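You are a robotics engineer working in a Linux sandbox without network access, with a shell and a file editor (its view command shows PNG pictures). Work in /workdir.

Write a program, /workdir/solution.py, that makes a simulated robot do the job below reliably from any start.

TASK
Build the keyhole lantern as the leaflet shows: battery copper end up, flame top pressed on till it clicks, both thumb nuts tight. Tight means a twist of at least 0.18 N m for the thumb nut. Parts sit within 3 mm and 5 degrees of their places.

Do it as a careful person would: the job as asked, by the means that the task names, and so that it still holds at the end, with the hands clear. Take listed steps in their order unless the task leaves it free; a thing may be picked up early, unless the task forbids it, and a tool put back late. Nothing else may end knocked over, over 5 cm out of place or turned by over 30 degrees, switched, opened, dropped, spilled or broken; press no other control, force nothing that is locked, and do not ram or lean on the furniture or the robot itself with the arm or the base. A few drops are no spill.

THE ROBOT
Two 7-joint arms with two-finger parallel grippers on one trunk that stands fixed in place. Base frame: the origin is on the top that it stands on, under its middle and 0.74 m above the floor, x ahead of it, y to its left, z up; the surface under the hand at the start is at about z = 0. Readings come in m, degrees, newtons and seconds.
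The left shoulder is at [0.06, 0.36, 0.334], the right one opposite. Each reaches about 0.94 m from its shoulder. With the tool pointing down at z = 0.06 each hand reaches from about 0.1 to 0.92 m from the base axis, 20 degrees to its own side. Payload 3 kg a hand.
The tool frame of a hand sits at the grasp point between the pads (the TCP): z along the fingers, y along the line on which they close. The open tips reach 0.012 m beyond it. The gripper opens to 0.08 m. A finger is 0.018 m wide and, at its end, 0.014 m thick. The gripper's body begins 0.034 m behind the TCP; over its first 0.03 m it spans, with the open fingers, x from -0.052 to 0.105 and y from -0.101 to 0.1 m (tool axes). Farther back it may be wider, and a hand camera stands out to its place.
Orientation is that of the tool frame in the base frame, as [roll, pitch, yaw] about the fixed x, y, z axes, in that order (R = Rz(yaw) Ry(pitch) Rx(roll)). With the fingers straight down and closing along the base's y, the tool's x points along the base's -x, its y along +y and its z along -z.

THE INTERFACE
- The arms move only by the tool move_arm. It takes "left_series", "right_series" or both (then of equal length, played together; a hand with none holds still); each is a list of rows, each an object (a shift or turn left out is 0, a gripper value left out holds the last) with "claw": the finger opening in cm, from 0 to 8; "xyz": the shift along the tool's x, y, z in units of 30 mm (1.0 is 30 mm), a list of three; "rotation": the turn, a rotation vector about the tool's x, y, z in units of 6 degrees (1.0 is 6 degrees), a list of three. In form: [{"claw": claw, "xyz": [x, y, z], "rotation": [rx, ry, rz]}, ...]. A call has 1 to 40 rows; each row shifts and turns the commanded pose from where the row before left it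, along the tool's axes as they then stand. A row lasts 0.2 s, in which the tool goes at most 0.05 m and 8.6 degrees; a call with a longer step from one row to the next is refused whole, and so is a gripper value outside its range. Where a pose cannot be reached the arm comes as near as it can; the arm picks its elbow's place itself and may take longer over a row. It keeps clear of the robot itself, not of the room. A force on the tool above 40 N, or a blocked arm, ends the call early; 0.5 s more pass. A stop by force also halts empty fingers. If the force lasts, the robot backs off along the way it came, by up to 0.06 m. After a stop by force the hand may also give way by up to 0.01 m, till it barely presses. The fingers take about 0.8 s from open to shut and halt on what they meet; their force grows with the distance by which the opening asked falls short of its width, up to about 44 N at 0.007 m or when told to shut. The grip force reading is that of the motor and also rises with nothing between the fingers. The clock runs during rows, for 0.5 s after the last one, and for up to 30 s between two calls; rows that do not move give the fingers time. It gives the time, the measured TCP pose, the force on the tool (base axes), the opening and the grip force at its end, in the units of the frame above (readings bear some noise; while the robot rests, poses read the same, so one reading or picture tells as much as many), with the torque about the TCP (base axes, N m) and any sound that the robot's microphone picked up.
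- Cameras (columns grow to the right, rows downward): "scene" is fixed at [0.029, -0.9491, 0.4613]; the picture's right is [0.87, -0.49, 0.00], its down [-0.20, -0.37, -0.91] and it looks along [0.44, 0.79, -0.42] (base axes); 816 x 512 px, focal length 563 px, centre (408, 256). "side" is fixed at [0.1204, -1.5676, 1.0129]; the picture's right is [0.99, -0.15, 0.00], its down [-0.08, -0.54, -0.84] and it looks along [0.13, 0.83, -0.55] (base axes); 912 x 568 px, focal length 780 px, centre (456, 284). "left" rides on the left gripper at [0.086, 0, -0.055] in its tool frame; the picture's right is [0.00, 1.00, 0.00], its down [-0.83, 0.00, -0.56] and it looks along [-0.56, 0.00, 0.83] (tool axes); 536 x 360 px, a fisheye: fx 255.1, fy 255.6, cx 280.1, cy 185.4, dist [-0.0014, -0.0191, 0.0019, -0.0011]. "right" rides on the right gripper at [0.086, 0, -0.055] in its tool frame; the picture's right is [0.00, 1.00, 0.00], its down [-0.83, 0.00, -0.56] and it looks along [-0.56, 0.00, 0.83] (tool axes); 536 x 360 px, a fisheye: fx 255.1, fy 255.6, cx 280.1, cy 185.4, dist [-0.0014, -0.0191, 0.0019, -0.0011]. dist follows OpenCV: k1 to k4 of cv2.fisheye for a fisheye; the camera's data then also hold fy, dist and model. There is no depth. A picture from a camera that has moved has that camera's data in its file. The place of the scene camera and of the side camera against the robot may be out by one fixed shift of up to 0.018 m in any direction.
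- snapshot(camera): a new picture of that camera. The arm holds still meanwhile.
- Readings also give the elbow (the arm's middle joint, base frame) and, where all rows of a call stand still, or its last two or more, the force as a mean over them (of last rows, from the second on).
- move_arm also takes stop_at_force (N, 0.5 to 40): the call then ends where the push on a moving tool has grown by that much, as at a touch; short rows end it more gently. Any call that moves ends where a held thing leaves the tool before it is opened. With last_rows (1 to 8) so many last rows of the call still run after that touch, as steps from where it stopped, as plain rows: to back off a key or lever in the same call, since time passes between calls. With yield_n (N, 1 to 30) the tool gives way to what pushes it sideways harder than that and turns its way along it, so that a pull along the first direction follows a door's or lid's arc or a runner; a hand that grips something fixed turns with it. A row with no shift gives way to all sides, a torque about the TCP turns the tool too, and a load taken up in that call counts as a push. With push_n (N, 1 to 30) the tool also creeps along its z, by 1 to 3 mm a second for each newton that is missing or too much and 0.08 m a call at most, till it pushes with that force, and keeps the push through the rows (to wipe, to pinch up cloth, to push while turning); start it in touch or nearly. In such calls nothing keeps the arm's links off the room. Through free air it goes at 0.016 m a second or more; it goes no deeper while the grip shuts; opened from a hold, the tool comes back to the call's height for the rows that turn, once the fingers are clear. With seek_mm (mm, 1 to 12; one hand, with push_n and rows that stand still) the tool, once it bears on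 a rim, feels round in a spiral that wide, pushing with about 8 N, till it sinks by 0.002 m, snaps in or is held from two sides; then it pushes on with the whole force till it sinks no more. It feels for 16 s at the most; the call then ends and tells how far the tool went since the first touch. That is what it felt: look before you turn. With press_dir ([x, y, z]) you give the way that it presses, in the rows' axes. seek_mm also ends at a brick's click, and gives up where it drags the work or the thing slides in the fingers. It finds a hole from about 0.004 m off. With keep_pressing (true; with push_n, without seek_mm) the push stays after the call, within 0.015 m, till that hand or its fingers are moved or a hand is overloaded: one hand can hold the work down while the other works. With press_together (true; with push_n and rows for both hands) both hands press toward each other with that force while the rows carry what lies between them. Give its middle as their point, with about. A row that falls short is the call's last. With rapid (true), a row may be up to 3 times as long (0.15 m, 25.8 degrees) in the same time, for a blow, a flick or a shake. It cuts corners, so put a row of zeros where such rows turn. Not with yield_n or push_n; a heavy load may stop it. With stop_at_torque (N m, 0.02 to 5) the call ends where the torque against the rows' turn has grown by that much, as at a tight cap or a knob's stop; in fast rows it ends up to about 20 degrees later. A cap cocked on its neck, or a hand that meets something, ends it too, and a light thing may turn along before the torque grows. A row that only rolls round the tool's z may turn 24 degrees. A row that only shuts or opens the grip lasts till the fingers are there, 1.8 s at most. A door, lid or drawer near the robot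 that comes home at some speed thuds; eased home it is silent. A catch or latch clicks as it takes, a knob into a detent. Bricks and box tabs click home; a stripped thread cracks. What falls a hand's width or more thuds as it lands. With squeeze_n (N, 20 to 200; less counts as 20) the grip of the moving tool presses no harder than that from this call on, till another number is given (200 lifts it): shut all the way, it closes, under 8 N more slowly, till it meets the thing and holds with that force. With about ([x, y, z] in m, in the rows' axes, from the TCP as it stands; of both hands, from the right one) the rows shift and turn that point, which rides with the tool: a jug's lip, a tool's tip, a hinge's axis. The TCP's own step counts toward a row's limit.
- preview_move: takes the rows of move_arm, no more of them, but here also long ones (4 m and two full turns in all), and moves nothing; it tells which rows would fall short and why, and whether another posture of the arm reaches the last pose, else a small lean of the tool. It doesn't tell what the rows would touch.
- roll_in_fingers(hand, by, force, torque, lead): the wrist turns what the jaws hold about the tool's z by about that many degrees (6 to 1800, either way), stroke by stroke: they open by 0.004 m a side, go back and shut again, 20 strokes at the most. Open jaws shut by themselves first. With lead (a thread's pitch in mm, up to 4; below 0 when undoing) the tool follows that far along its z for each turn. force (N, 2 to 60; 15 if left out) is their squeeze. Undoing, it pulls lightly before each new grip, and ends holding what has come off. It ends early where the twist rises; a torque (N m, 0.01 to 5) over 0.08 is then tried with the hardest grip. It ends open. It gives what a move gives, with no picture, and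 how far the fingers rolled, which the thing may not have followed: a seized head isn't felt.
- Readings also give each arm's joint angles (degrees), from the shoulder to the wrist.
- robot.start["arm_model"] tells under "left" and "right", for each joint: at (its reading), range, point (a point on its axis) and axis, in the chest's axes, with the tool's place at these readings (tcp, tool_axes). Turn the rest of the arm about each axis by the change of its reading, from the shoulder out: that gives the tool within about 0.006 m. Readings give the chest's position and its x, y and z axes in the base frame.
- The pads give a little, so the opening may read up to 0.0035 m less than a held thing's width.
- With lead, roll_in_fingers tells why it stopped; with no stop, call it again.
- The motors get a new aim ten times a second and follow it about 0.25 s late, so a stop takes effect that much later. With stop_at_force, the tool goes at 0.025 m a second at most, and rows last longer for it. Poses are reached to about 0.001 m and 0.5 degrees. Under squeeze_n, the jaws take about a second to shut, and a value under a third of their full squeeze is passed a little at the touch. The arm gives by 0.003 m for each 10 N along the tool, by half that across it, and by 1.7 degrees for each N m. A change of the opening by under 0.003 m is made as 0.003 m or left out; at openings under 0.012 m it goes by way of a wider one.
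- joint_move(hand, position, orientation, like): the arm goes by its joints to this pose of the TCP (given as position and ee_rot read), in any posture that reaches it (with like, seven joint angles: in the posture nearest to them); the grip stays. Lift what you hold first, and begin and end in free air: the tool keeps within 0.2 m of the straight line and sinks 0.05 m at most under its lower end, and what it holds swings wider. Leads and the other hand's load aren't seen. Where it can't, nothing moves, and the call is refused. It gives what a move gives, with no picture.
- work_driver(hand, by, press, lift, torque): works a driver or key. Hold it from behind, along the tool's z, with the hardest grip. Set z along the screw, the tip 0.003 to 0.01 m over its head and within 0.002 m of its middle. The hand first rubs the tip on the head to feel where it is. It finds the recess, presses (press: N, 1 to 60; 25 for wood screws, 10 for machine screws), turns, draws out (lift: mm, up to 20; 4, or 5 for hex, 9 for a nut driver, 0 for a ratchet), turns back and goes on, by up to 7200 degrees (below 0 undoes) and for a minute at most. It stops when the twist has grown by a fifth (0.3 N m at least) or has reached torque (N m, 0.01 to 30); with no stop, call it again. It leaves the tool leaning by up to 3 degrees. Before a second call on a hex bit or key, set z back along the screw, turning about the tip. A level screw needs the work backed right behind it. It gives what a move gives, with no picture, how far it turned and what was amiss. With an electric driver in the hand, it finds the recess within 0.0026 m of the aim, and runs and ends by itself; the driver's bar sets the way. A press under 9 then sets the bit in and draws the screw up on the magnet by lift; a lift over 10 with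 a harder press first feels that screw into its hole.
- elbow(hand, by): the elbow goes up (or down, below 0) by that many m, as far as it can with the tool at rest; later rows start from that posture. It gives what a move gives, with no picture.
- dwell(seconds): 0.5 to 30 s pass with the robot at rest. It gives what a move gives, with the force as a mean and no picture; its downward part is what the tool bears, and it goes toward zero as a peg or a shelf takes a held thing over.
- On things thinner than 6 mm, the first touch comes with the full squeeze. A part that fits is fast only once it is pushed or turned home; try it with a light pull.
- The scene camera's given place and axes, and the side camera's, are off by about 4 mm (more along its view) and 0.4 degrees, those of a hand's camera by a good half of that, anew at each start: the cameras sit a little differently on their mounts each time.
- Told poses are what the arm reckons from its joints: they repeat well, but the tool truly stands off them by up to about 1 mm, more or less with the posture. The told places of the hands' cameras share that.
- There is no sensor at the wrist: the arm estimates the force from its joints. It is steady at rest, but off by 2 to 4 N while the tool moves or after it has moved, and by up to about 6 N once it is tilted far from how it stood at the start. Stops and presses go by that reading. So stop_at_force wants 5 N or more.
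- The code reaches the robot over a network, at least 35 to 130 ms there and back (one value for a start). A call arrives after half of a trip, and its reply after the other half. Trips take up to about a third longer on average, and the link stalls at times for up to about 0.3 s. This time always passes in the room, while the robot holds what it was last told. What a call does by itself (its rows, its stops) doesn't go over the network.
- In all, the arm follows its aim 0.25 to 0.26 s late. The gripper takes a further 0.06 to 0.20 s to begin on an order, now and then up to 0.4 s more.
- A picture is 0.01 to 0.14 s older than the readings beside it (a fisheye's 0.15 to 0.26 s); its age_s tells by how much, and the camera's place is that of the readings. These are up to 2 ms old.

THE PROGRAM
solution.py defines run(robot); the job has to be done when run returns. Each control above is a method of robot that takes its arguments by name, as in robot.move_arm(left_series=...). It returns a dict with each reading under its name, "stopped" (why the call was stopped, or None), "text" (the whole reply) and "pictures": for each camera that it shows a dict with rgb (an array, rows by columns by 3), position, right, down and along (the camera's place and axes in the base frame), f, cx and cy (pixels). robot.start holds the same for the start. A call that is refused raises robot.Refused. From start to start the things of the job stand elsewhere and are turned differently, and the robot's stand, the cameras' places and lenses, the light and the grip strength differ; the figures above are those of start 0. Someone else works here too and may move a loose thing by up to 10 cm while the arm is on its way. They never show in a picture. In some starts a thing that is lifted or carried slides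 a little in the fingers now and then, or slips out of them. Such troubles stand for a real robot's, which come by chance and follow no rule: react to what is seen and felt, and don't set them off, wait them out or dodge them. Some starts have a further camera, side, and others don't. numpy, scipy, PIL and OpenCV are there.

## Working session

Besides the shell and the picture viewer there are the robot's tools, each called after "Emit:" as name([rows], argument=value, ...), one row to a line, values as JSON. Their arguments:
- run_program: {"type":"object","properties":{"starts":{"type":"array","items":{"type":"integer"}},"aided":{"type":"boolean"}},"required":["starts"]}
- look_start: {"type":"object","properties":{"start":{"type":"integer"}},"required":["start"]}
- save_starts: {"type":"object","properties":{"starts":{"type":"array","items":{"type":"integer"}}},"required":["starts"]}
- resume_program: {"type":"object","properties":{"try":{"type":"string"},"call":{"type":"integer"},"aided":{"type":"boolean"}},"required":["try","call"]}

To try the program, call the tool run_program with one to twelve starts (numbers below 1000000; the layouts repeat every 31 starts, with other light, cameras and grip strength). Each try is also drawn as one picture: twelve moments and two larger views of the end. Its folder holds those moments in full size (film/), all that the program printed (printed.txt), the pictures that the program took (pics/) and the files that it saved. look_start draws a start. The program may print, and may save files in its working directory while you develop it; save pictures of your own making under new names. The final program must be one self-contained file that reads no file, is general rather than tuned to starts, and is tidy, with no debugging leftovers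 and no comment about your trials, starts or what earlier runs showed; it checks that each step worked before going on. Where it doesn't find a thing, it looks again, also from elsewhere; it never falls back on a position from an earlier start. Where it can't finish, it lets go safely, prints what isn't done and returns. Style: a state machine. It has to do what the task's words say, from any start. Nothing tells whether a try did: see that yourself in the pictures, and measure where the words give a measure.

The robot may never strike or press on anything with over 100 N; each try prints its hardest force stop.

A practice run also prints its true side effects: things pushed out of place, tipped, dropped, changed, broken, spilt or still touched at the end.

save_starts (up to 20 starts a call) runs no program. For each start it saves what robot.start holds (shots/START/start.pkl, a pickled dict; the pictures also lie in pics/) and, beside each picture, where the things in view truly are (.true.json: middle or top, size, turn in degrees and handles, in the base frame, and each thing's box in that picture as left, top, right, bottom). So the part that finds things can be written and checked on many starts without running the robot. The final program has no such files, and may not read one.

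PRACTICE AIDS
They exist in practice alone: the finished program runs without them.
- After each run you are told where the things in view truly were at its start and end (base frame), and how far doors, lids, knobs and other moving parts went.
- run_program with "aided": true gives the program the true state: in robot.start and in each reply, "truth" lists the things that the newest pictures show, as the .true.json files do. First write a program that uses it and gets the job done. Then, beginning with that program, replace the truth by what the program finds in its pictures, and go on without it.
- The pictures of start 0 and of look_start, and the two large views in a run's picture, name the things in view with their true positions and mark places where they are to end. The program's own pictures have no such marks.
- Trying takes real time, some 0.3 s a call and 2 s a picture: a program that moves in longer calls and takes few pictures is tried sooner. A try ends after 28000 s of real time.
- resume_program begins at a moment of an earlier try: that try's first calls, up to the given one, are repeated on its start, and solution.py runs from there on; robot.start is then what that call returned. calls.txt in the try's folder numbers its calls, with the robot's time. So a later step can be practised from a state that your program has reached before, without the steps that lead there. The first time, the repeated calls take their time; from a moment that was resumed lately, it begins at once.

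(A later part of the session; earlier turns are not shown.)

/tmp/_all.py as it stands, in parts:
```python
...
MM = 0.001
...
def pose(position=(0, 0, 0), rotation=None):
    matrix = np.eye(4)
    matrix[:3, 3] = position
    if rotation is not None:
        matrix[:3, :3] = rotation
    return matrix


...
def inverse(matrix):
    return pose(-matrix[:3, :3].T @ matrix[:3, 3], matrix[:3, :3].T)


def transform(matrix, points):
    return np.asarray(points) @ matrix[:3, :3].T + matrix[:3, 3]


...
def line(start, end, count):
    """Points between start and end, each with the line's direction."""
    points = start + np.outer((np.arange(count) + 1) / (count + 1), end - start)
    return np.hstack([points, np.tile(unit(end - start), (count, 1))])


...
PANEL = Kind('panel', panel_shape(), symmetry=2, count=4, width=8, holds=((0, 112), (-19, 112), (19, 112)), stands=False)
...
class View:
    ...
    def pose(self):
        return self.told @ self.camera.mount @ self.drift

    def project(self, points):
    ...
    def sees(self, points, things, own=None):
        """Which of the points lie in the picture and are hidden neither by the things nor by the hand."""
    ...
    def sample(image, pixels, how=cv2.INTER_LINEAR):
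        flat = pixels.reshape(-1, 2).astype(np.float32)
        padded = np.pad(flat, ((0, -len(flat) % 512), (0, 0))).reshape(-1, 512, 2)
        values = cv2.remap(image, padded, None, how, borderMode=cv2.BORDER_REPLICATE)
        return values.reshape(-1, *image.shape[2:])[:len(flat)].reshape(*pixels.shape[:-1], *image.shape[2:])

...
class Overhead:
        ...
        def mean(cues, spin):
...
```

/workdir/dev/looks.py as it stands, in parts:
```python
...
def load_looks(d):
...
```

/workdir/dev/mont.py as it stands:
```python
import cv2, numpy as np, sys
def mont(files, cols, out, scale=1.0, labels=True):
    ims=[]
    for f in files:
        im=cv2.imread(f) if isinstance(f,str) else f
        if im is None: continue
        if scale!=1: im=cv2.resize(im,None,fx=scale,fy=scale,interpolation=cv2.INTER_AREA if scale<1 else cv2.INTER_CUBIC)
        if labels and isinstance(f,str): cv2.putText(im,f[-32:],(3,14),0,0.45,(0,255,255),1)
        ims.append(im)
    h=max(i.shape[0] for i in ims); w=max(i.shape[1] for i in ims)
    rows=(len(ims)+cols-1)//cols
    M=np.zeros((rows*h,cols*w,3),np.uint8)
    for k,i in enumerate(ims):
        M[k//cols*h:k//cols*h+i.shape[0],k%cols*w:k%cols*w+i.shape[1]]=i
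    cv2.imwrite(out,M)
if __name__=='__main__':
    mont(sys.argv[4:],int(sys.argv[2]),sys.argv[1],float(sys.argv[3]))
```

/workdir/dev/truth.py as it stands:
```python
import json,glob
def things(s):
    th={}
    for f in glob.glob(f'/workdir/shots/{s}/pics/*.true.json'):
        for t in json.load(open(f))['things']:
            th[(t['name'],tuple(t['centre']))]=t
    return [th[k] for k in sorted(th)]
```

```bash
cd /workdir && cat src/10_geometry.py src/20_shapes.py
```

```text
"""Builds the keyhole lantern with two arms, guided by the hand cameras and by touch.

Lengths are in metres, angles in degrees, and poses are 4 x 4 matrices in the base frame.
"""
import itertools
from collections import Counter
from copy import copy
from dataclasses import dataclass, field, replace
from enum import Enum, auto
from functools import cache, cached_property, reduce

import cv2
import numpy as np
from scipy import ndimage
from scipy.spatial import cKDTree
from scipy.spatial.transform import Rotation

MM = 0.001
UP = np.array([0.0, 0.0, 1.0])


# ---------------------------------------------------------------- poses

def pose(position=(0, 0, 0), rotation=None):
    matrix = np.eye(4)
    matrix[:3, 3] = position
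    if rotation is not None:
        matrix[:3, :3] = rotation
    return matrix


def shift(x=0.0, y=0.0, z=0.0):
    return pose((x, y, z))


def turn(axis, degrees):
    return pose(rotation=Rotation.from_euler(axis, degrees, degrees=True).as_matrix())


def inverse(matrix):
    return pose(-matrix[:3, :3].T @ matrix[:3, 3], matrix[:3, :3].T)


def transform(matrix, points):
    return np.asarray(points) @ matrix[:3, :3].T + matrix[:3, 3]


def rotation_vector(rotation):
    return Rotation.from_matrix(rotation[:3, :3]).as_rotvec()


def nudged(matrix, twist):
    """The pose shifted by twist[:3] and turned by twist[3:] (radians), both in its own axes."""
    return matrix @ pose(twist[:3], Rotation.from_rotvec(twist[3:]).as_matrix())


def twist_between(first, second):
    step = inverse(first) @ second
    return np.concatenate([step[:3, 3], rotation_vector(step)])


def mean_pose(poses):
    return nudged(poses[0], np.mean([twist_between(poses[0], other) for other in poses], axis=0))


def distance(first, second):
    return float(np.linalg.norm(first[:3, 3] - second[:3, 3]))


def angle_between(first, second):
    return float(np.degrees(np.linalg.norm(rotation_vector(first[:3, :3].T @ second[:3, :3]))))


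def heading(vector):
    return float(np.degrees(np.arctan2(vector[1], vector[0])))


def lean(matrix):
    """The angle of the pose's z from the upright."""
    return float(np.degrees(np.arccos(np.clip(matrix[2, 2], -1, 1))))


def raised(matrix, height):
    return shift(z=height) @ matrix


def wrap(degrees):
    return (degrees + 180.0) % 360.0 - 180.0


def unit(vectors):
    return vectors / (np.linalg.norm(vectors, axis=-1, keepdims=True) + 1e-12)


def hand_down(yaw, pitch=0.0):
    """Fingers down, camera facing the heading yaw; pitch swings the fingers that way."""
    return turn('z', yaw) @ turn('y', 180.0 - pitch)


# ---------------------------------------------------------------- solids

@dataclass
class Solid:
    """A box, or a cylinder about z with a bore of some radius, set square in the frame of its shape."""
    centre: np.ndarray
    half: np.ndarray
    round: bool = False
    bore: float = 0.0
    colour: str = None

    def gap(self, points):
        """Signed distance of the points from the solid."""
        x, y, z = np.abs(points - self.centre).T
        if self.round:
            radius = np.hypot(x, y)
            beyond = [np.maximum(radius - self.half[0], self.bore - radius if self.bore else -np.inf), z - self.half[2]]
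        else:
            beyond = [x - self.half[0], y - self.half[1], z - self.half[2]]
        return np.sqrt(sum(np.maximum(way, 0) ** 2 for way in beyond)) + np.minimum(reduce(np.maximum, beyond), 0)

    def blocks(self, eye, points, grown):
        """Which of the points the solid hides from the eye."""
        origin, rays, half = eye - self.centre, points - eye, self.half + grown
        rays = np.where(np.abs(rays) < 1e-9, 1e-9, rays)
        middles, spans = (-origin / rays).T, np.abs(half / rays).T
        enter, leave = reduce(np.maximum, middles - spans), reduce(np.minimum, middles + spans)
        if self.round:
            square = (rays[:, :2] ** 2).sum(axis=1)
            middle = -(rays[:, :2] @ origin[:2]) / square
            chord = middle ** 2 - (origin[:2] @ origin[:2] - half[0] ** 2) / square
            reach = np.sqrt(np.maximum(chord, 0))
            enter, leave = np.maximum(enter, middle - reach), np.minimum(leave, middle + reach)
        enter, leave = np.maximum(enter, 0), np.minimum(leave, 1)
        if self.bore:
            widest = np.max([np.hypot(*(origin + rays * share[:, None])[:, :2].T) for share in (enter, leave)], axis=0)
            return (enter < leave) & (widest > self.bore - grown)
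        return enter < leave

    def skin(self, spacing, inset=0.0):
        """Points spread over the solid's faces, keeping the inset from their borders."""
        def row(half):
            half = max(half - inset, 0.0)
            return np.linspace(-half, half, int(np.ceil(2 * half / spacing)) + 1)

        def ring(radius, heights):
            angles = np.linspace(0, 2 * np.pi, 4 + int(2 * np.pi * radius / spacing), endpoint=False)
            return [(radius * np.cos(angle), radius * np.sin(angle), z) for angle in angles for z in heights]

        if self.round:
            radius, height = self.half[1:]
            points = [point for wall in {radius, self.bore or radius} for point in ring(wall, row(height))]
            for across in row((radius - self.bore) / 2):
                points += ring((radius + self.bore) / 2 + across, (-height, height))
        else:
            points = [point for face in range(3) for point in itertools.product(
                *((-half, half) if axis == face else row(half) for axis, half in enumerate(self.half)))]
        return np.unique(np.round(points, 6), axis=0) + self.centre


def box(x, y, z, colour=None):
    """A box from three extents in millimetres: a pair of limits, or a width about zero."""
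    limits = np.array([v if np.ndim(v) else (-v / 2, v / 2) for v in (x, y, z)], float) * MM
    return Solid(limits.mean(axis=1), np.abs(limits[:, 1] - limits[:, 0]) / 2, colour=colour)


def drum(diameter, z, colour=None, x=0.0, y=0.0, bore=0.0):
    """An upright cylinder, in millimetres."""
    return Solid(np.array([x, y, sum(z) / 2]) * MM,
                 np.array([diameter, diameter, abs(z[1] - z[0])]) * MM / 2, True, bore * MM / 2, colour)


def line(start, end, count):
    """Points between start and end, each with the line's direction."""
    points = start + np.outer((np.arange(count) + 1) / (count + 1), end - start)
    return np.hstack([points, np.tile(unit(end - start), (count, 1))])


class Shape:
    """A rigid thing: solids that take up room, and edges that show in a picture (millimetres)."""

    def __init__(self, *solids):
        self.solids = list(solids)
        self.edges = np.zeros((0, 6))
        self.barrels = []

    def path(self, corners, closed=False):
        corners = np.array(corners, float) * MM
        ends = np.roll(corners, -1, axis=0) if closed else corners[1:]
        for start, end in zip(corners, ends):
            length = np.linalg.norm(end - start)
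            self.edges = np.vstack([self.edges, line(start, end, int(np.ceil(length / (2.5 * MM + length / 60))))])
        return self

    def rectangle(self, width, depth, z, x=0.0, y=0.0):
        return self.path([(x + i * width / 2, y + j * depth / 2, z)
                          for i, j in ((1, 1), (-1, 1), (-1, -1), (1, -1))], closed=True)

    def circle(self, diameter, z, x=0.0, y=0.0):
        angles = np.linspace(0, 2 * np.pi, 12 + int(diameter * 0.77), endpoint=False)
        radial = np.stack([np.cos(angles), np.sin(angles), 0 * angles], axis=1)
        points = (np.array([x, y, z]) + radial * diameter / 2) * MM
        self.edges = np.vstack([self.edges, np.hstack([points, np.cross(UP, radial)])])
        return self

    def barrel(self, diameter, z, x=0.0, y=0.0):
        """A round wall, or with two diameters a cone, whose outline depends on where it is seen from."""
        self.barrels.append((np.ones(2) * diameter * MM / 2, np.multiply(z, MM), np.array([x, y, 0]) * MM))
        return self

    def outline(self, eye):
        """Edge points with their tangents, as seen from the eye."""
        parts = [self.edges]
        for radii, heights, centre in self.barrels:
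            towards = (eye - centre)[:2]
            radius_at_eye = radii[0] + (radii[1] - radii[0]) * (eye[2] - heights[0]) / (heights[1] - heights[0])
            apart = np.arccos(np.clip(radius_at_eye / np.linalg.norm(towards), -1, 1))
            count = 2 + int((heights[1] - heights[0]) / (3.8 * MM))
            for angle in np.arctan2(towards[1], towards[0]) + np.array([-apart, apart]):
                low, high = centre + np.outer(radii, [np.cos(angle), np.sin(angle), 0]) + np.outer(heights, UP)
                parts.append(line(low, high, count))
        return np.vstack(parts)

    def gap(self, points):
        return np.min([solid.gap(points) for solid in self.solids], axis=0)

    @cached_property
    def bounds(self):
        low = np.min([solid.centre - solid.half for solid in self.solids], axis=0)
        high = np.max([solid.centre + solid.half for solid in self.solids], axis=0)
        return Solid((low + high) / 2, (high - low) / 2)

    @cached_property
    def crown(self):
        """The height of its top in the middle."""
        heights = np.arange(0, 0.2, 0.1 * MM)
        return heights[self.gap(np.outer(heights, UP)) <= 0].max()

    @cached_property
    def skin(self):
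        return np.vstack([solid.skin(max(4 * MM, solid.half.max() / 16)) for solid in self.solids])

    @cached_property
    def hull(self):
        """Fewer points on the skin, enough to keep clear of large things."""
        return np.vstack([solid.skin(60 * MM) for solid in self.solids])

    @cached_property
    def core(self):
        """Points a little way under the skin."""
        return np.vstack([replace(solid, half=np.maximum(solid.half - 1.5 * MM, 0), bore=solid.bore and solid.bore + 1.5 * MM)
                          .skin(self.bounds.half.max() / 4) for solid in self.solids])

    @cached_property
    def paint(self):
        """Points on the outside whose colour is known, and the name of each one's colour."""
        spacing = max(3 * MM, np.ptp(self.skin, axis=0).max() / 16)
        patches = [(solid.skin(spacing, 2.5 * MM), solid.colour) for solid in self.solids if solid.colour]
        return (np.vstack([np.zeros((0, 3)), *(points for points, _ in patches)]),
                np.array([name for points, name in patches for _ in points]))


@dataclass(eq=False)
class Thing:
    shape: Shape
    pose: np.ndarray
    kind: 'Kind' = None

    def hides(self, eye, points, grown):
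        local = inverse(self.pose)
        eye, points = transform(local, eye), transform(local, points)
        hidden = self.shape.bounds.blocks(eye, points, grown)
        if hidden.any():
            hidden[hidden] = np.any([solid.blocks(eye, points[hidden], grown) for solid in self.shape.solids], axis=0)
        return hidden

    def points(self):
        return transform(self.pose, self.shape.skin)

    def gap(self, points):
        return self.shape.gap(transform(inverse(self.pose), points))


# ---------------------------------------------------------------- the hand and the kit

OPEN = 0.08
LENS_CIRCLE = 1.04
FINGER_SOLIDS = 6
SIDES = (-1, 1)


@cache
def jaws_shape(opening):
    """The fingers and the palm, which are all that a hand's camera sees of its own hand."""
    inner = opening / MM / 2
    sections = ((18, 0, 14.5, (-7, 12)), (20, 5, 21, (-16, -7)), (21, 8, 26.5, (-34, -16)))
    fingers = [box(width, (side * (inner + near), side * (inner + far)), z)
               for side in (-1, 1) for width, near, far, z in sections]
    shape = Shape(*fingers, box(48, 204, (-62, -34)))
    lines = ((9, (1, 9.25), (14.1, 9.25)), (9, (9.2, -3), (9.2, 8)), (9, (14.1, -3), (14.1, 8)),
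             (10.5, (13.7, -6), (25.05, -22.7)), (10.5, (25.05, -23), (25.05, -29)))
    for side, (x, *ends) in itertools.product(SIDES, lines):
        shape.path([(x, side * (inner + y), z) for y, z in ends])
    return shape


@cache
def hand_shape(opening):
    camera = [box((28, 78), 14, (-102, -66)), box((74, 113), 32, (-86, -57)), box((86, 105), 32, (-57, -49))]
    return Shape(*jaws_shape(opening).solids, *camera, box(62, 204, (-122, -62)), box((-53, -28), 32, (-84, -46)),
                 drum(92, (-290, -105)), box(56, 184, (-158, -112)))


def tip_height(tool):
    return transform(tool, [(side * 9 * MM, 0, 12 * MM) for side in SIDES])[:, 2].min()


DECK, ROD_X, ROD_TOP, SOCKET = 22.0, 78.0, 178.0, 47.0


def stand_shape():
    """The column between the arms, and the arms' feet."""
    column = [drum(100, (0, 46)), box(50, 50, (46, 90)), box((-90, 77), 52, (88, 115)), box((-30, 48), 44, (115, 170)),
              box((-75, 15), 44, (170, 260)), box((-135, -25), 44, (260, 400))]
    feet = [solid for y in (-360, 360) for solid in (
        drum(140, (0, 80), x=60, y=y), drum(122, (80, 300), x=60, y=y), box((-95, 50), (y - 95, y + 95), (0, 100)))]
    return Shape(*column, *feet)


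def bench_shape():
    """The wall and the bench top, about the middle of the leaflet's lower edge."""
    shape = Shape(box((194, 400), 3000, (-100, 1500)))
    shape.path([(0, -210.5, 1), (0, 210.5, 1), (147, 210.5, 266.5), (147, -210.5, 266.5)], closed=True)
    for side in SIDES:
        shape.path([(194, side * 280, 0), (194, side * 560, 0)]).path([(-250, side * 638, 0), (100, side * 638, 0)])
    return shape


def base_shape():
    rods = [drum(5.5, (DECK, ROD_TOP), x=side * ROD_X) for side in SIDES]
    cleats = [box((i * 62, i * 108), (j * 38, j * 83), (0, 10)) for i in SIDES for j in SIDES]
    shape = Shape(box(190, 140, (0, DECK), 'red wood'), *rods, *cleats).rectangle(190, 140, DECK).circle(60.5, DECK)
    for side in SIDES:
        shape.barrel(5.5, (DECK, 150), x=side * ROD_X).barrel(6, (162, ROD_TOP), x=side * ROD_X)
        shape.circle(6, ROD_TOP - 0.5, x=side * ROD_X)
        for end in SIDES:
            shape.rectangle(18.6, 18.6, DECK, side * SOCKET, end * SOCKET)
    return shape


def dish_shape():
    shape = Shape(drum(59, (0, 4), 'steel'), drum(59, (4, 9.9), 'steel', bore=37), drum(59, (9.9, 15), bore=53))
    for diameter, z in ((59, 0.5), (59, 15), (55, 15), (52.8, 9.9), (38.6, 9.9), (36.6, 4)):
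        shape.circle(diameter, z)
    return shape.barrel(59, (0, 15))


def body_shape():
    shape = Shape(drum(36, (0, 4), 'wax'), drum(36, (4, 41.6), 'wax', bore=15))
    return shape.circle(36.2, 0.5).circle(36.3, 41.6).circle(16.8, 41.6).barrel(36.2, (0, 42))


def battery_shape():
    shape = Shape(drum(14, (0, 33.5), 'black'), drum(14, (33.5, 48.6), 'copper'), drum(5, (48.6, 50.4)))
    return shape.circle(14, 0.3).circle(14, 33.6).circle(14, 48.6).circle(5.1, 50.4).barrel(14, (0, 49))


def flame_shape():
    shape = Shape(drum(36, (0, 14), 'wax', bore=15), drum(36, (14, 20), 'wax'), drum(5, (20, 34), 'amber'), drum(2, (34, 40)))
    shape.circle(36.2, 0.3).circle(15, 0).circle(36.3, 19.8).barrel(36.2, (0, 19))
    return shape.barrel((6.7, 10.8), (21.5, 25.6)).barrel((10.8, 8.5), (25.6, 32)).barrel((8.5, 2.7), (32, 39.5))


def tube_shape():
    shape = Shape(drum(51.2, (0, 97.7), 'amber', bore=45)).barrel(51.3, (0, 98))
    return shape.circle(51.3, 0.3).circle(45, 0).circle(51.3, 97.7).circle(45, 97.7)


def post_shape():
    """Its grooves face +x and +y, and a tenon takes up its lowest 14 mm."""
    face, wall, bottom, length = 11.8, 4.3, 6.9, (14, 144.2)
    section = [(-face, -face), (face, -face), (face, -wall), (bottom, -wall), (bottom, wall), (face, wall),
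               (face, face), (wall, face), (wall, bottom), (-wall, bottom), (-wall, face), (-face, face)]
    blocks = (((-face, bottom),) * 2, ((0, face), (-face, -wall)), ((-face, -wall), (0, face)), ((wall, face),) * 2)
    shape = Shape(*(box(x, y, length, 'dark wood') for x, y in blocks), box(18, 18, (0, 14)))
    for z in length:
        shape.path([(x, y, z) for x, y in section], closed=True)
    for x, y in section:
        if max(abs(x), abs(y)) == face:
            shape.path([(x, y, z) for z in length])
    return shape


def panel_shape():
    half = [(39.2, 2), (39.2, 128.1), (32.1, 128.1), (21.1, 118.1)]
    profile = half + [(-x, z) for x, z in reversed(half)]
    shape = Shape(box(78.4, 7.4, (0, 36), 'pale wood'), box(78.4, 7.4, (90, 118), 'pale wood'), box(78.4, 7.4, (36, 90)),
                  *(box((side * 32, side * 39.2), 7.4, (118, 128)) for side in SIDES))
    for side in SIDES:
        shape.path([(x, side * 3.7, z) for x, z in profile], closed=True)
    for x, z in profile:
        shape.path([(x, -3.7, z), (x, 0, z), (x, 3.7, z)])
    return shape


def roof_shape():
    shape = Shape(box(189.8, 139.2, (0, 12.4), 'red wood'), box(44, 44, (12, 26)), box(38, 38, (26, 29)))
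    shape.rectangle(189.8, 139.2, 0).rectangle(189.8, 139.2, 12.4).rectangle(44, 44, 12.4).rectangle(44, 44, 26)
    return shape.circle(7, 12.4, x=-ROD_X).circle(7, 12.4, x=ROD_X)


def handle_shape():
    foot, toe = 7.5, 91.4
    shape = Shape(box(80, 22, (42, 52.3), 'tan wood'), box(74, 16, (52, 54))).rectangle(80.4, 21.8, 52.3)
    for side in SIDES:
        shape.solids += [box((side * 30.3, side * toe), 22, (0, foot), 'tan wood'), box((side * 30.3, side * 40), 22, (foot, 42))]
        shape.circle(7.6, foot, x=side * 78.4).path([(-30, side * 11, 42), (30, side * 11, 42)])
        for z in (0, foot):
            shape.path([(side * 40, -11, z), (side * toe, -11, z), (side * toe, 11, z), (side * 40, 11, z)])
        for z in (foot, 41.7):
            shape.path([(side * 40, -11, z), (side * 40, 11, z)])
        for x, y in itertools.product((side * 30.3, side * 40), (-11, 11)):
            shape.path([(x, y, foot), (x, y, 42)])
    return shape


def nut_shape():
    shape = Shape(drum(16, (0, 6.5)), drum(25.5, (6.5, 16.5), 'brass', bore=6)).barrel(25.6, (6.5, 16))
    return shape.circle(24.4, 17.1).circle(6, 17.1).circle(25.6, 6.5)


def rack_shape():
    return Shape(box(220, 160, (0, 25.6), 'grey wood')).rectangle(220, 160, 25.6).rectangle(220, 160, 0)


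def tray_shape():
    shape = Shape(box(160, 104, (0, 3), 'red'))
    for side in SIDES:
        shape.solids += [box(177, (side * 54, side * 60.5), (3, 30)), box((side * 82, side * 88.5), 121, (3, 30))]
        shape.path([(-70, side * 60.5, 30), (70, side * 60.5, 30)]).path([(side * 88.5, -45, 30), (side * 88.5, 45, 30)])
    return shape


def block_shape():
    return Shape(box(40, 40, (0, 20), 'grey wood')).rectangle(40, 40, 20).rectangle(40, 40, 0).circle(14.5, 20)
```

```bash
cd /workdir && cat dev/looks.py dev/pics.py dev/resume.py dev/edit.py dev/x_stick.py dev/x_nuts.py dev/log.sh; cat /tmp/a.py; df -h /workdir | tail -1; ls runs | tail -30
```

```text
exec(open('/workdir/dev/lib.py').read())
import pickle
KIND={k.name:k for k in (BENCH,BASE,RACK,*LOOSE_KINDS)}
def load_looks(d):
    recs=pickle.load(open(f'{d}/looks.pkl','rb'))
    fs=[f for f in sorted(glob.glob(f'{d}/pics/*t.png'),key=lambda f:int(f.split('/')[-1].split('_')[0]))]
    pos=np.array([json.load(open(f.replace('.png','.json')))['position'] for f in fs])
    cams={'left':Camera(),'right':Camera()}; k=-1
    for r in recs:
        k+=1+next(i for i in range(len(fs)-k-1) if np.abs(pos[k+1+i]-r['told'][:3,3]).max()<1e-6)
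        c=cams[r['side']]; c.mount=r['mount']; c.bench_tint=r['tint']
        v=View(load_pic(fs[k]),c,r['tool'],r['opening']); v.name=fs[k]; v.drift=np.eye(4); r['view']=v
        r['scene']={i:Thing(KIND[n].shape,T,KIND[n]) for i,n,T in r['things']}
        if 'part' in r:
            i,n,T=r['part']; r['held']=i not in r['scene']
            if r['held']: r['scene'][i]=Thing(KIND[n].shape,r['tool']@r['grip'],KIND[n])
            r['thing']=r['scene'][i]
    return recs,cams
def tiles(ims,cols,size):
    out=np.zeros((-(-len(ims)//cols)*size,cols*size,3),np.uint8)
    for i,im in enumerate(ims):
        im=im[:size,:size]; out[i//cols*size:i//cols*size+im.shape[0],i%cols*size:i%cols*size+im.shape[1]]=im
    cv2.imwrite('/tmp/o.png',out)
def crop(r,size=400,margin=15,things=None,dots=True,gain=1.0):
    v=r['view']; th=things or [r['thing']]
    keep=v.rgb; v.rgb=np.clip(keep*gain,0,255)
    if dots: im=overlay(v,th,list(r['scene'].values()),crop=margin,size=size)
    else: im=overlay(v,[Thing(Shape(*t.shape.solids),t.pose) for t in th],[],crop=margin,size=size)
    v.rgb=keep
    cv2.putText(im,f"{r['call']} {r['state']}",(4,14),0,0.5,(0,255,255)); return im
def refit(items,builder,dims,free,freedom=spread((1.5,1.5,0.6),(0.15,0.15,0.7)),rounds=(4,3,2,2,2),sigma=1.5):
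    """items: (thing, view, scene); every item has a pose of its own."""
    dims=dict(dims); d0=dict(dims)
    items=[(copy(t),v,[o for o in sc if o is not t]) for t,v,sc in items]
    us=[resting(t,freedom) for t,_,_ in items]
    for reach in rounds:
        for inner in range(2):
            sh=builder(**dims); alt=[builder(**{**dims,k:dims[k]+1e-4}) for k in free]
            S=np.eye(len(free))/sigma**2; b=-np.array([dims[k]-d0[k] for k in free])/sigma**2; parts=[]
            for (th,v,sc),u in zip(items,us):
                th.shape=sh; t=Trace(th,v,sc,reach)
                if not len(t): continue
                width=reach*0.5; m,tr=t.misses(width); w=tr/(1+(m/(0.6*width))**2)**2
                eye=transform(inverse(th.pose),v.pose[:3,3]); g=t.leverage(th.pose)[:,:3]; o=sh.outline(eye)
                B=np.array([(((a.outline(eye)-o)[t.shown,:3]*g).sum(1)/1e-4 if len(a.outline(eye))==len(o) else 0*g[:,0]) for a in alt]).T
                A=u.leverage(t); K=np.diag(u.spread**-2.)
                Haa=A.T@(A*w[:,None])+K; Hab=A.T@(B*w[:,None]); ba=A.T@(w*m)-K@u.twist
                S+=B.T@(B*w[:,None])-Hab.T@np.linalg.solve(Haa,Hab); b+=B.T@(w*m)-Hab.T@np.linalg.solve(Haa,ba); parts.append((u,Haa,Hab,ba))
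            step=np.linalg.solve(S,b)
            for u,Haa,Hab,ba in parts: u.move(np.linalg.solve(Haa,ba-Hab@step))
            for k,s in zip(free,step): dims[k]+=s
    sh=builder(**dims)
    for t,_,_ in items: t.shape=sh
    print(' '.join(f'{k}={dims[k]:.2f}({s:.2f})' for k,s in zip(free,np.sqrt(np.diag(np.linalg.inv(S))))),'| support',np.mean([edge_support(t,[v],sc) for t,v,sc in items]).round(2),'n',len(items),'dz',np.mean([u.twist[2]*1000 for u in us]).round(2))
    return dims,items
def items_of(recs,name,near=0.2,upright=True):
    out=[]
    for r in recs:
        for t in r['scene'].values():
            c=transform(t.pose,t.shape.bounds.centre)
            if t.kind.name==name and np.linalg.norm(c-r['view'].pose[:3,3])<near and r['view'].sees(t.points(),list(r['scene'].values()),own=t).mean()>0.15:
                t=r['scene'][next(k for k,o in r['scene'].items() if o is t)]
                if upright: t.pose=shift(*t.pose[:3,3])@turn('z',heading(t.pose[:3,0]))
                out.append((t,r['view'],list(r['scene'].values())))
    return out
def show_items(items,size=320,margin=8,gain=1.3):
    ims=[]
    for t,v,sc in items:
        keep=v.rgb; v.rgb=np.clip(keep*gain,0,255); ims.append(overlay(v,[t],sc,crop=margin,size=size)); v.rgb=keep
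    return ims
exec(open('/workdir/dev/looks.py').read())
recs=pickle.load(open(f'{sys.argv[1]}/looks.pkl','rb'))
fs=glob.glob(sys.argv[1]+'/pics/*t.png'); pos=np.array([json.load(open(f.replace('.png','.json')))['position'] for f in fs])
ims=[]
for c in map(int,sys.argv[2:]):
    r=min(recs,key=lambda r:abs(r['call']-c)); f=fs[np.abs(pos-r['told'][:3,3]).sum(1).argmin()]
    im=np.clip(cv2.imread(f)*1.3,0,255).astype(np.uint8); cv2.putText(im,f"{r['call']} {r['state']}",(4,16),0,0.6,(0,255,255)); ims.append(im)
if len(ims)%2: ims.append(ims[0]*0)
cv2.imwrite('/tmp/o.png',np.vstack([np.hstack(ims[i:i+2]) for i in range(0,len(ims),2)]))
"""usage: resume.py RUN CALL [extra.py]: builds a solution that goes on from the state entered at that log call number."""
import sys, pickle, subprocess
run, call = sys.argv[1], int(sys.argv[2])
f = open(f'{run}/states.pkl', 'rb'); states = []
try:
    while True: states.append(pickle.load(f))
except EOFError: pass
n, t, state, blob = next(s for s in states if s[0] == call)
lines = [l.split() for l in open(f'{run}/calls.txt')]
m = [l for l in lines if l and l[0].isdigit() and abs(float(l[1]) - t) < 0.06]; print('state', state, 'calls.txt:', m); n = int(m[-1][0])
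extra = open(sys.argv[3]).read() if len(sys.argv) > 3 else 'def go(b, state): b.run(state)\n'
open('/tmp/_resume.py', 'w').write(f"\n{extra}\n_BLOB = {blob!r}\ndef run(robot):\n    go(_restore(robot, {n}, _BLOB), State.{state})\n")
subprocess.run(['bash', '/workdir/build.sh', '/tmp/_resume.py'])
def sub(path, old, new, count=1):
    path='/workdir/src/'+path if '/' not in path else path
    s=open(path).read(); assert old in s, (path, old); open(path,'w').write(s.replace(old,new,count))
def between(path, first, last, new):
    """Replaces from the start of `first` up to the start of `last`."""
    path='/workdir/src/'+path if '/' not in path else path
    s=open(path).read(); a=s.index(first); b=s.index(last,a+1) if last else len(s); open(path,'w').write(s[:a]+new+s[b:])
def run(robot):
    b = Builder(robot); b.withdraw(); b.survey()
    rooms = b.planner.rooms(b.world)
    plans = [cheapest_plan(rooms[:1], p, None, None, 60) for p in b.world.loose if p.kind is PANEL]
    b.plan = plan = min(filter(None, plans), key=lambda p: p.cost); plan.goal = b.steps[9]
    b.approach(); arm, part = plan.arm, plan.part
    arm.move(raised(part.pose @ plan.reach, 8 * MM)); b.views.append(arm.look()); b.locate(part)
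    dbg('GRASP')
    for hold, n in (((-17.5, 114.4), 8), ((0, 112.5), 8), ((-18.65, 112.7), 16)): trials(b, hold, n)
def trials(b, hold, n):
    plan = b.plan; arm, part = plan.arm, plan.part
    twin = min(PANEL.twins(part.pose), key=lambda t: angle_between(t @ PANEL.hold(0, 112), arm.aim))
    rng = np.random.default_rng(0); t0 = _time.time()
    arm.grip(0.014); arm.move(raised(twin @ PANEL.hold(*hold), 0.004))
    def stuck():
        b.link.call('snapshot', camera=arm.side)
        return float(truth_of(part).split('z [')[-1].split(',')[0]) > 0.0095
    for k in range(n):
        poses, claws = [], []
        for i in range(6):
            tool = twin @ PANEL.hold(*(hold + rng.uniform(-0.4, 0.4, 2)))
            poses += [tool, tool, tool, tool, raised(tool, 0.004)]; claws += [1.4, 1.4, 0, 1.4, 1.4]
        rows = arm.rows(poses)
        for r, c in zip(rows, claws): r['claw'] = c
        r = b.link.call('move_arm', **{f'{arm.side}_series': rows}); arm.aim = arm.tool if r['stopped'] else poses[-1]
        if stuck():
            print('stuck', hold, k, r['stopped'])
            for f in (10, 18, 26, 35):
                met = arm.feel(raised(tool, -14 * MM), f, 1 * MM); z = (arm.tool - tool)[2, 3] * 1000; ff = arm.reading('ft_force')
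                arm.move(raised(tool, 0.004)); s = stuck(); print('  strip', f, met, round(z, 1), ff, s)
                if not s: break
    print(hold, 'done', round(_time.time() - t0))
def run(robot):
    b = Builder(robot); b.steps[:] = b.steps[-2:]
    engage = Builder.engage; errs = [3.2, 0, -1.7] + [0] * 50
    def off(self):
        e = errs.pop(0); dbg('   error', e)
        self.offset = shift(*self.plan.arm.aim[:3, 0] * e * MM) @ self.offset
        self.plan.arm.move(self.tool_at(10 * MM)); return engage(self)
    Builder.engage = off
    b.run()
#!/bin/bash
# usage: log.sh runs/NNN_startS [pattern]
grep -v '\] search\|\] rack (\|route\|\] stock\|lookouts\|fixtures' $1/log.txt | grep -Ev '\] [A-Z]+ [a-z ]*$' | grep -E "${2:-.}" | sed 's/  */ /g; s/\[ /[/g; s/ \]/]/g' | cut -c1-${W:-220}
exec(open('/workdir/dev/looks.py').read())
for d in ('runs/033_start3','runs/033_start7'):
    recs,cams=load_looks(d); out=[]
    for r in recs:
        if r['state']=='CHECK' and r['call']<780:
            v=r['view']; v.drift=r['drift']; th=r['thing']; kind=th.kind
            W=World(); W.loose=[t for t in r['scene'].values() if t is not th and t.kind is not BENCH]; W.is_free=lambda t:True
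            seat=r['part'][2]
            _,s=W.best_of(kind,[seat],[v],spread(1,(0.4,0.4,1)))
            tool=v.pose@inverse(v.told@v.camera.mount)@v.tool
            _,c=W.best_of(kind,[tool@shift(y=side*(r['opening']-kind.width*MM)/2)@r['grip'] for side in SIDES],[v],LEANING)
            out.append(f"{kind.name[:5]} {s:.2f}/{c:.2f}")
    print(d,' '.join(out))
    S=[r for r in recs if r['state']=='SURVEY'][10:20]; sc=[t for t in S[-1]['scene'].values() if t.kind is not BENCH]
    print([(t.kind.name[:5],round(merit(t,[r['view'] for r in S],sc),2)) for t in sc])
/dev/vda        252G  2.3G   79G   3% /
012_start6
013_start3
014_start3
015_start6
016_start6
017_start6
018_start6
019_start6
020_start6
021_start6
022_start6
023_start6
024_start6
025_start4
026_start4
027_start4
028_start4
029_start3
029_start7
030_start3
031_start3
031_start7
032_start7
033_start3
033_start7
034_start3
034_start6
035_start3
035_start34
035_start6
```

```bash
cd /workdir && for r in 020_start6 033_start3 033_start7 034_start3 034_start6; do echo == $r; grep -A12 'GRASP panel' runs/$r/log.txt | grep width | cut -c1-100 | head -8; done; cat runs/034_start3/printed.txt | head -40; cat runs/034_start6/printed.txt | head
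```

```text
== 020_start6
[575 770s]    width 0.007 28.1 [-0.5  0.2  0.8]
[611 818s]    width 0.0073 28.0 [-1.6 -0.9  1.3]
[692 936s]    width 0.0076 28.1 [-0.8  0.1  0.6]
== 033_start3
[389 540s]    width 0.0075 21.8 [ 1.   0.7 -1.7]
[417 580s]    width 0.0072 21.8 [-0.2 -0.4  2.5]
[449 628s]    width 0.0075 22.0 [-0.3  0.9  1.4]
[481 676s]    width 0.0075 21.8 [0.9 0.1 0.2]
== 033_start7
[383 532s]    width 0.0074 30.7 [1.1 1.8 0.2]
[411 571s]    width 0.0074 30.5 [1.5 1.2 1.4]
[443 618s]    width 0.007 29.9 [-1.  -1.1 -2.1]
[475 665s]    width 0.0074 29.9 [1.2 1.4 0.9]
== 034_start3
== 034_start6
[-18.7  -0.4 112.4] 0.0075  0 z [0.008, 0.136] 9.4
[-18.7  -0.  112.4] 0.0075  0 z [0.008, 0.136] 10.9
[-18.6  -0.3 112.7] 0.0072  2 z [0.017, 0.146] 11.6
[-18.8  -0.5 112.8] 0.0073  2 z [0.018, 0.146] 11.8
[-18.9   0.  112.8] 0.0072  2 z [0.018, 0.146] 12.4
[-19.1   0.2 112.7] 0.0073  2 z [0.018, 0.146] 13.8
Traceback (most recent call last):
  File "solution.py", line 2100, in run
    trials(b, [(-18.7, 112.65)] * 12 + [(x, 112.65) for x in np.arange(-20, -17, 0.25)])
    ~~~~~~^^^^^^^^^^^^^^^^^^^^^^^^^^^^^^^^^^^^^^^^^^^^^^^^^^^^^^^^^^^^^^^^^^^^^^^^^^^^^^
  File "solution.py", line 2107, in trials
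    arm.move(raised(tool, 0.02), tool); arm.grip(0); w = arm.opening
    ~~~~~~~~^^^^^^^^^^^^^^^^^^^^^^^^^^
  File "solution.py", line 1267, in move
    raise Trouble(stopped)
<run_path>.Trouble: stopped in row 2 (left hand): the force on the tool passed its limit at 40 N (the readings are from after the stop); the commanded pose is now the measured one
[-18.8  -0.  113.2] 0.0076  0 z [0.008, 0.136] 9.6
[-18.8  -0.4 112.7] 0.0076  1 z [0.008, 0.136] 11.8
[-18.8  -0.3 112.8] 0.0076  0 z [0.008, 0.136] 11.7
[-18.7   0.1 112.9] 0.0073  0 z [0.008, 0.136] 11.9
[-18.6   0.3 112.9] 0.0076  0 z [0.008, 0.136] 9.8
[-18.7  -0.2 112.4] 0.0076  2 z [0.008, 0.136] 10.1
[-18.9  -0.3 112.7] 0.0076  1 z [0.008, 0.136] 12.3
[-18.6   0.2 113.1] 0.0073  1 z [0.008, 0.136] 12.9
[-18.9   0.1 112.2] 0.0076  0 z [0.008, 0.136] 12.3
[-18.5  -0.6 112.7] 0.0073  0 z [0.008, 0.136] 11.8
```

```bash
cd /workdir && cat dev/lib.py | head -70 && python3 - <<'E'
import re
s=open('dev/looks.py').read()
s=s.replace("def load_looks(d):","def load_looks(d,want=lambda r:True):")
s=s.replace("        c=cams[r['side']]; c.mount","        if not want(r): continue\n        c=cams[r['side']]; c.mount")
s=s.replace("    return recs,cams","    return [r for r in recs if 'view' in r],cams")
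open('dev/looks.py','w').write(s)
E
cat > /tmp/b.py <<'E'
exec(open('/workdir/dev/looks.py').read())
recs,cams=load_looks('runs/033_start7',lambda r:370<r['call']<520)
out=[]
for r in recs:
    v=r['view']
    for t in r['scene'].values():
        if t.kind is PANEL:
            eye=transform(inverse(t.pose),v.pose[:3,3]); side=np.sign(eye[1])
            X,Z=np.meshgrid(np.arange(-45,45,0.4),np.arange(135,-5,-0.4))
            P=transform(t.pose,np.stack([X,0*X+side*3.7,Z],-1)*MM)
            vis=v.sees(P[::10,::10].reshape(-1,3),[o for o in r['scene'].values() if o is not t]).mean()
            d=eye-[0,0,0.07]; q=vis**2*abs(d[1])/np.linalg.norm(d)**2
            out.append((q,r['call'],np.clip(v.sample(v.rgb,v.project(P))*1.3,0,255).astype(np.uint8)[...,::-1].copy()))
out.sort(key=lambda o:-o[0]); ims=[]
for q,c,im in out[:5]:
    for x in range(-40,41,10): cv2.line(im,(int((x+45)/0.4),0),(int((x+45)/0.4),8),(0,255,255))
    for z in range(0,131,10): cv2.line(im,(0,int((135-z)/0.4)),(8,int((135-z)/0.4)),(0,255,255))
    ims.append(im)
cv2.imwrite('/tmp/o.png',np.hstack(ims))
E
python3 /tmp/b.py
```

```text
import glob, json, re, sys, os, time
_src=''.join(open(f).read() for f in sorted(glob.glob('/workdir/src/*.py')))
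open('/tmp/_all.py','w').write(_src)
exec(compile(_src,'/tmp/_all.py','exec'))
sys.path.insert(0,'/workdir/dev')
VERBOSE=[True]
def dbg(*a):
    if VERBOSE[0]: print(*a)
from mont import mont
from truth import things as true_things
_M=pose((0.0856,0,-0.0546),Rotation.from_matrix(np.array([[0,1,0],[-0.8266,0,-0.5628],[-0.5628,0,0.8266]]).T).as_matrix())
def load_pic(path):
    pic=json.load(open(path.replace('.png','.json'))); pic['rgb']=cv2.imread(path)[:,:,::-1].copy(); return pic
def load_view(path,camera,opening=0.08):
    pic=load_pic(path)
    tool=None
    if pic.get('model'):
        axes=np.array([pic['right'],pic['down'],pic['along']]).T
        tool=pose(pic['position'],Rotation.from_matrix(axes).as_matrix())@inverse(_M)
    v=View(pic,camera,tool,opening); v.name=path; return v
def overlay(view,things,scene,zoom=3,crop=None,size=None):
    im=view.rgb[:,:,::-1].astype(np.uint8)
    trs=[t for th in things if len(t:=Trace(th,view,scene,2))]
    x0,y0,x1,y1=0,0,im.shape[1],im.shape[0]
    if crop is not None:
        P=view.project(np.vstack([th.points() for th in things]))
        x0,y0=np.clip(P.min(0)-crop,0,[x1-10,y1-10]).astype(int); x1,y1=np.clip(P.max(0)+crop,[x0+10,y0+10],[x1,y1]).astype(int)
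    if size: zoom=size/max(x1-x0,y1-y0)
    im=cv2.resize(im[y0:y1,x0:x1],None,fx=zoom,fy=zoom,interpolation=cv2.INTER_CUBIC)
    for t in trs:
        m,w=t.misses(1.0)
        for p,mm,ww in zip(t.pixels,m,w):
            q=((p-[x0,y0]+0.5)*zoom-0.5)
            cv2.circle(im,(int(q[0]*16),int(q[1]*16)),16,(255,255,0) if ww>0.3 and abs(mm)<0.8 else (255,0,255),-1,cv2.LINE_AA,4)
    return im
def fit_dims(things,builder,dims,free,views,scene,unknowns,rounds=(4,3,2,2,2),sigma=2.0):
    dims=dict(dims); d0=dict(dims)
    stiff=np.concatenate([u.spread for u in unknowns]+[np.full(len(free),sigma)])**-2.
    for reach in rounds:
        sh=builder(**dims)
        for t in things: t.shape=sh
        trs=[t for th in things for v in views if len(t:=Trace(th,v,scene,reach))]
        alt=[builder(**{**dims,k:dims[k]+1e-4}) for k in free]
        L=[]
        for t in trs:
            eye=transform(inverse(t.thing.pose),t.view.pose[:3,3]); g=t.leverage(t.thing.pose)[:,:3]
            o=sh.outline(eye)
            cols=[(((a.outline(eye)-o)[t.shown,:3]*g).sum(1)/1e-4 if len(a.outline(eye))==len(o) else 0*g[:,0]) for a in alt]
            L.append(np.hstack([u.leverage(t) for u in unknowns]+[np.array(cols).T.reshape(len(t),-1)]))
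        L=np.vstack(L); width=reach*0.5
        m,tr=np.hstack([t.misses(width) for t in trs]); step=np.zeros(L.shape[1])
        tw=np.concatenate([u.twist for u in unknowns]+[[dims[k]-d0[k] for k in free]])
        for _ in range(5):
            w=tr/(1+((m-L@step)/(0.6*width))**2)**2
            H=L.T@(L*w[:,None])+np.diag(stiff); step=np.linalg.solve(H,L.T@(w*m)-stiff*tw)
        for i,u in enumerate(unknowns): u.move(step[6*i:6*i+6])
        for k,s in zip(free,step[6*len(unknowns):]): dims[k]+=s
    sd=np.sqrt(np.diag(np.linalg.inv(H)))[6*len(unknowns):]
    sh=builder(**dims)
    for t in things: t.shape=sh
    print({k:f'{dims[k]:.2f}+-{s:.2f}' for k,s in zip(free,sd)})
    return dims
def show(T): return f"({T[0,3]*1000:.1f},{T[1,3]*1000:.1f},{T[2,3]*1000:.1f}) yaw {heading(T[:3,0]):.2f} lean {lean(T):.2f}"
def tw(T): t=twist_between(np.eye(4),T); return np.round(np.r_[t[:3]*1000,np.degrees(t[3:])],2)
np.set_printoptions(suppress=True,linewidth=200)
```

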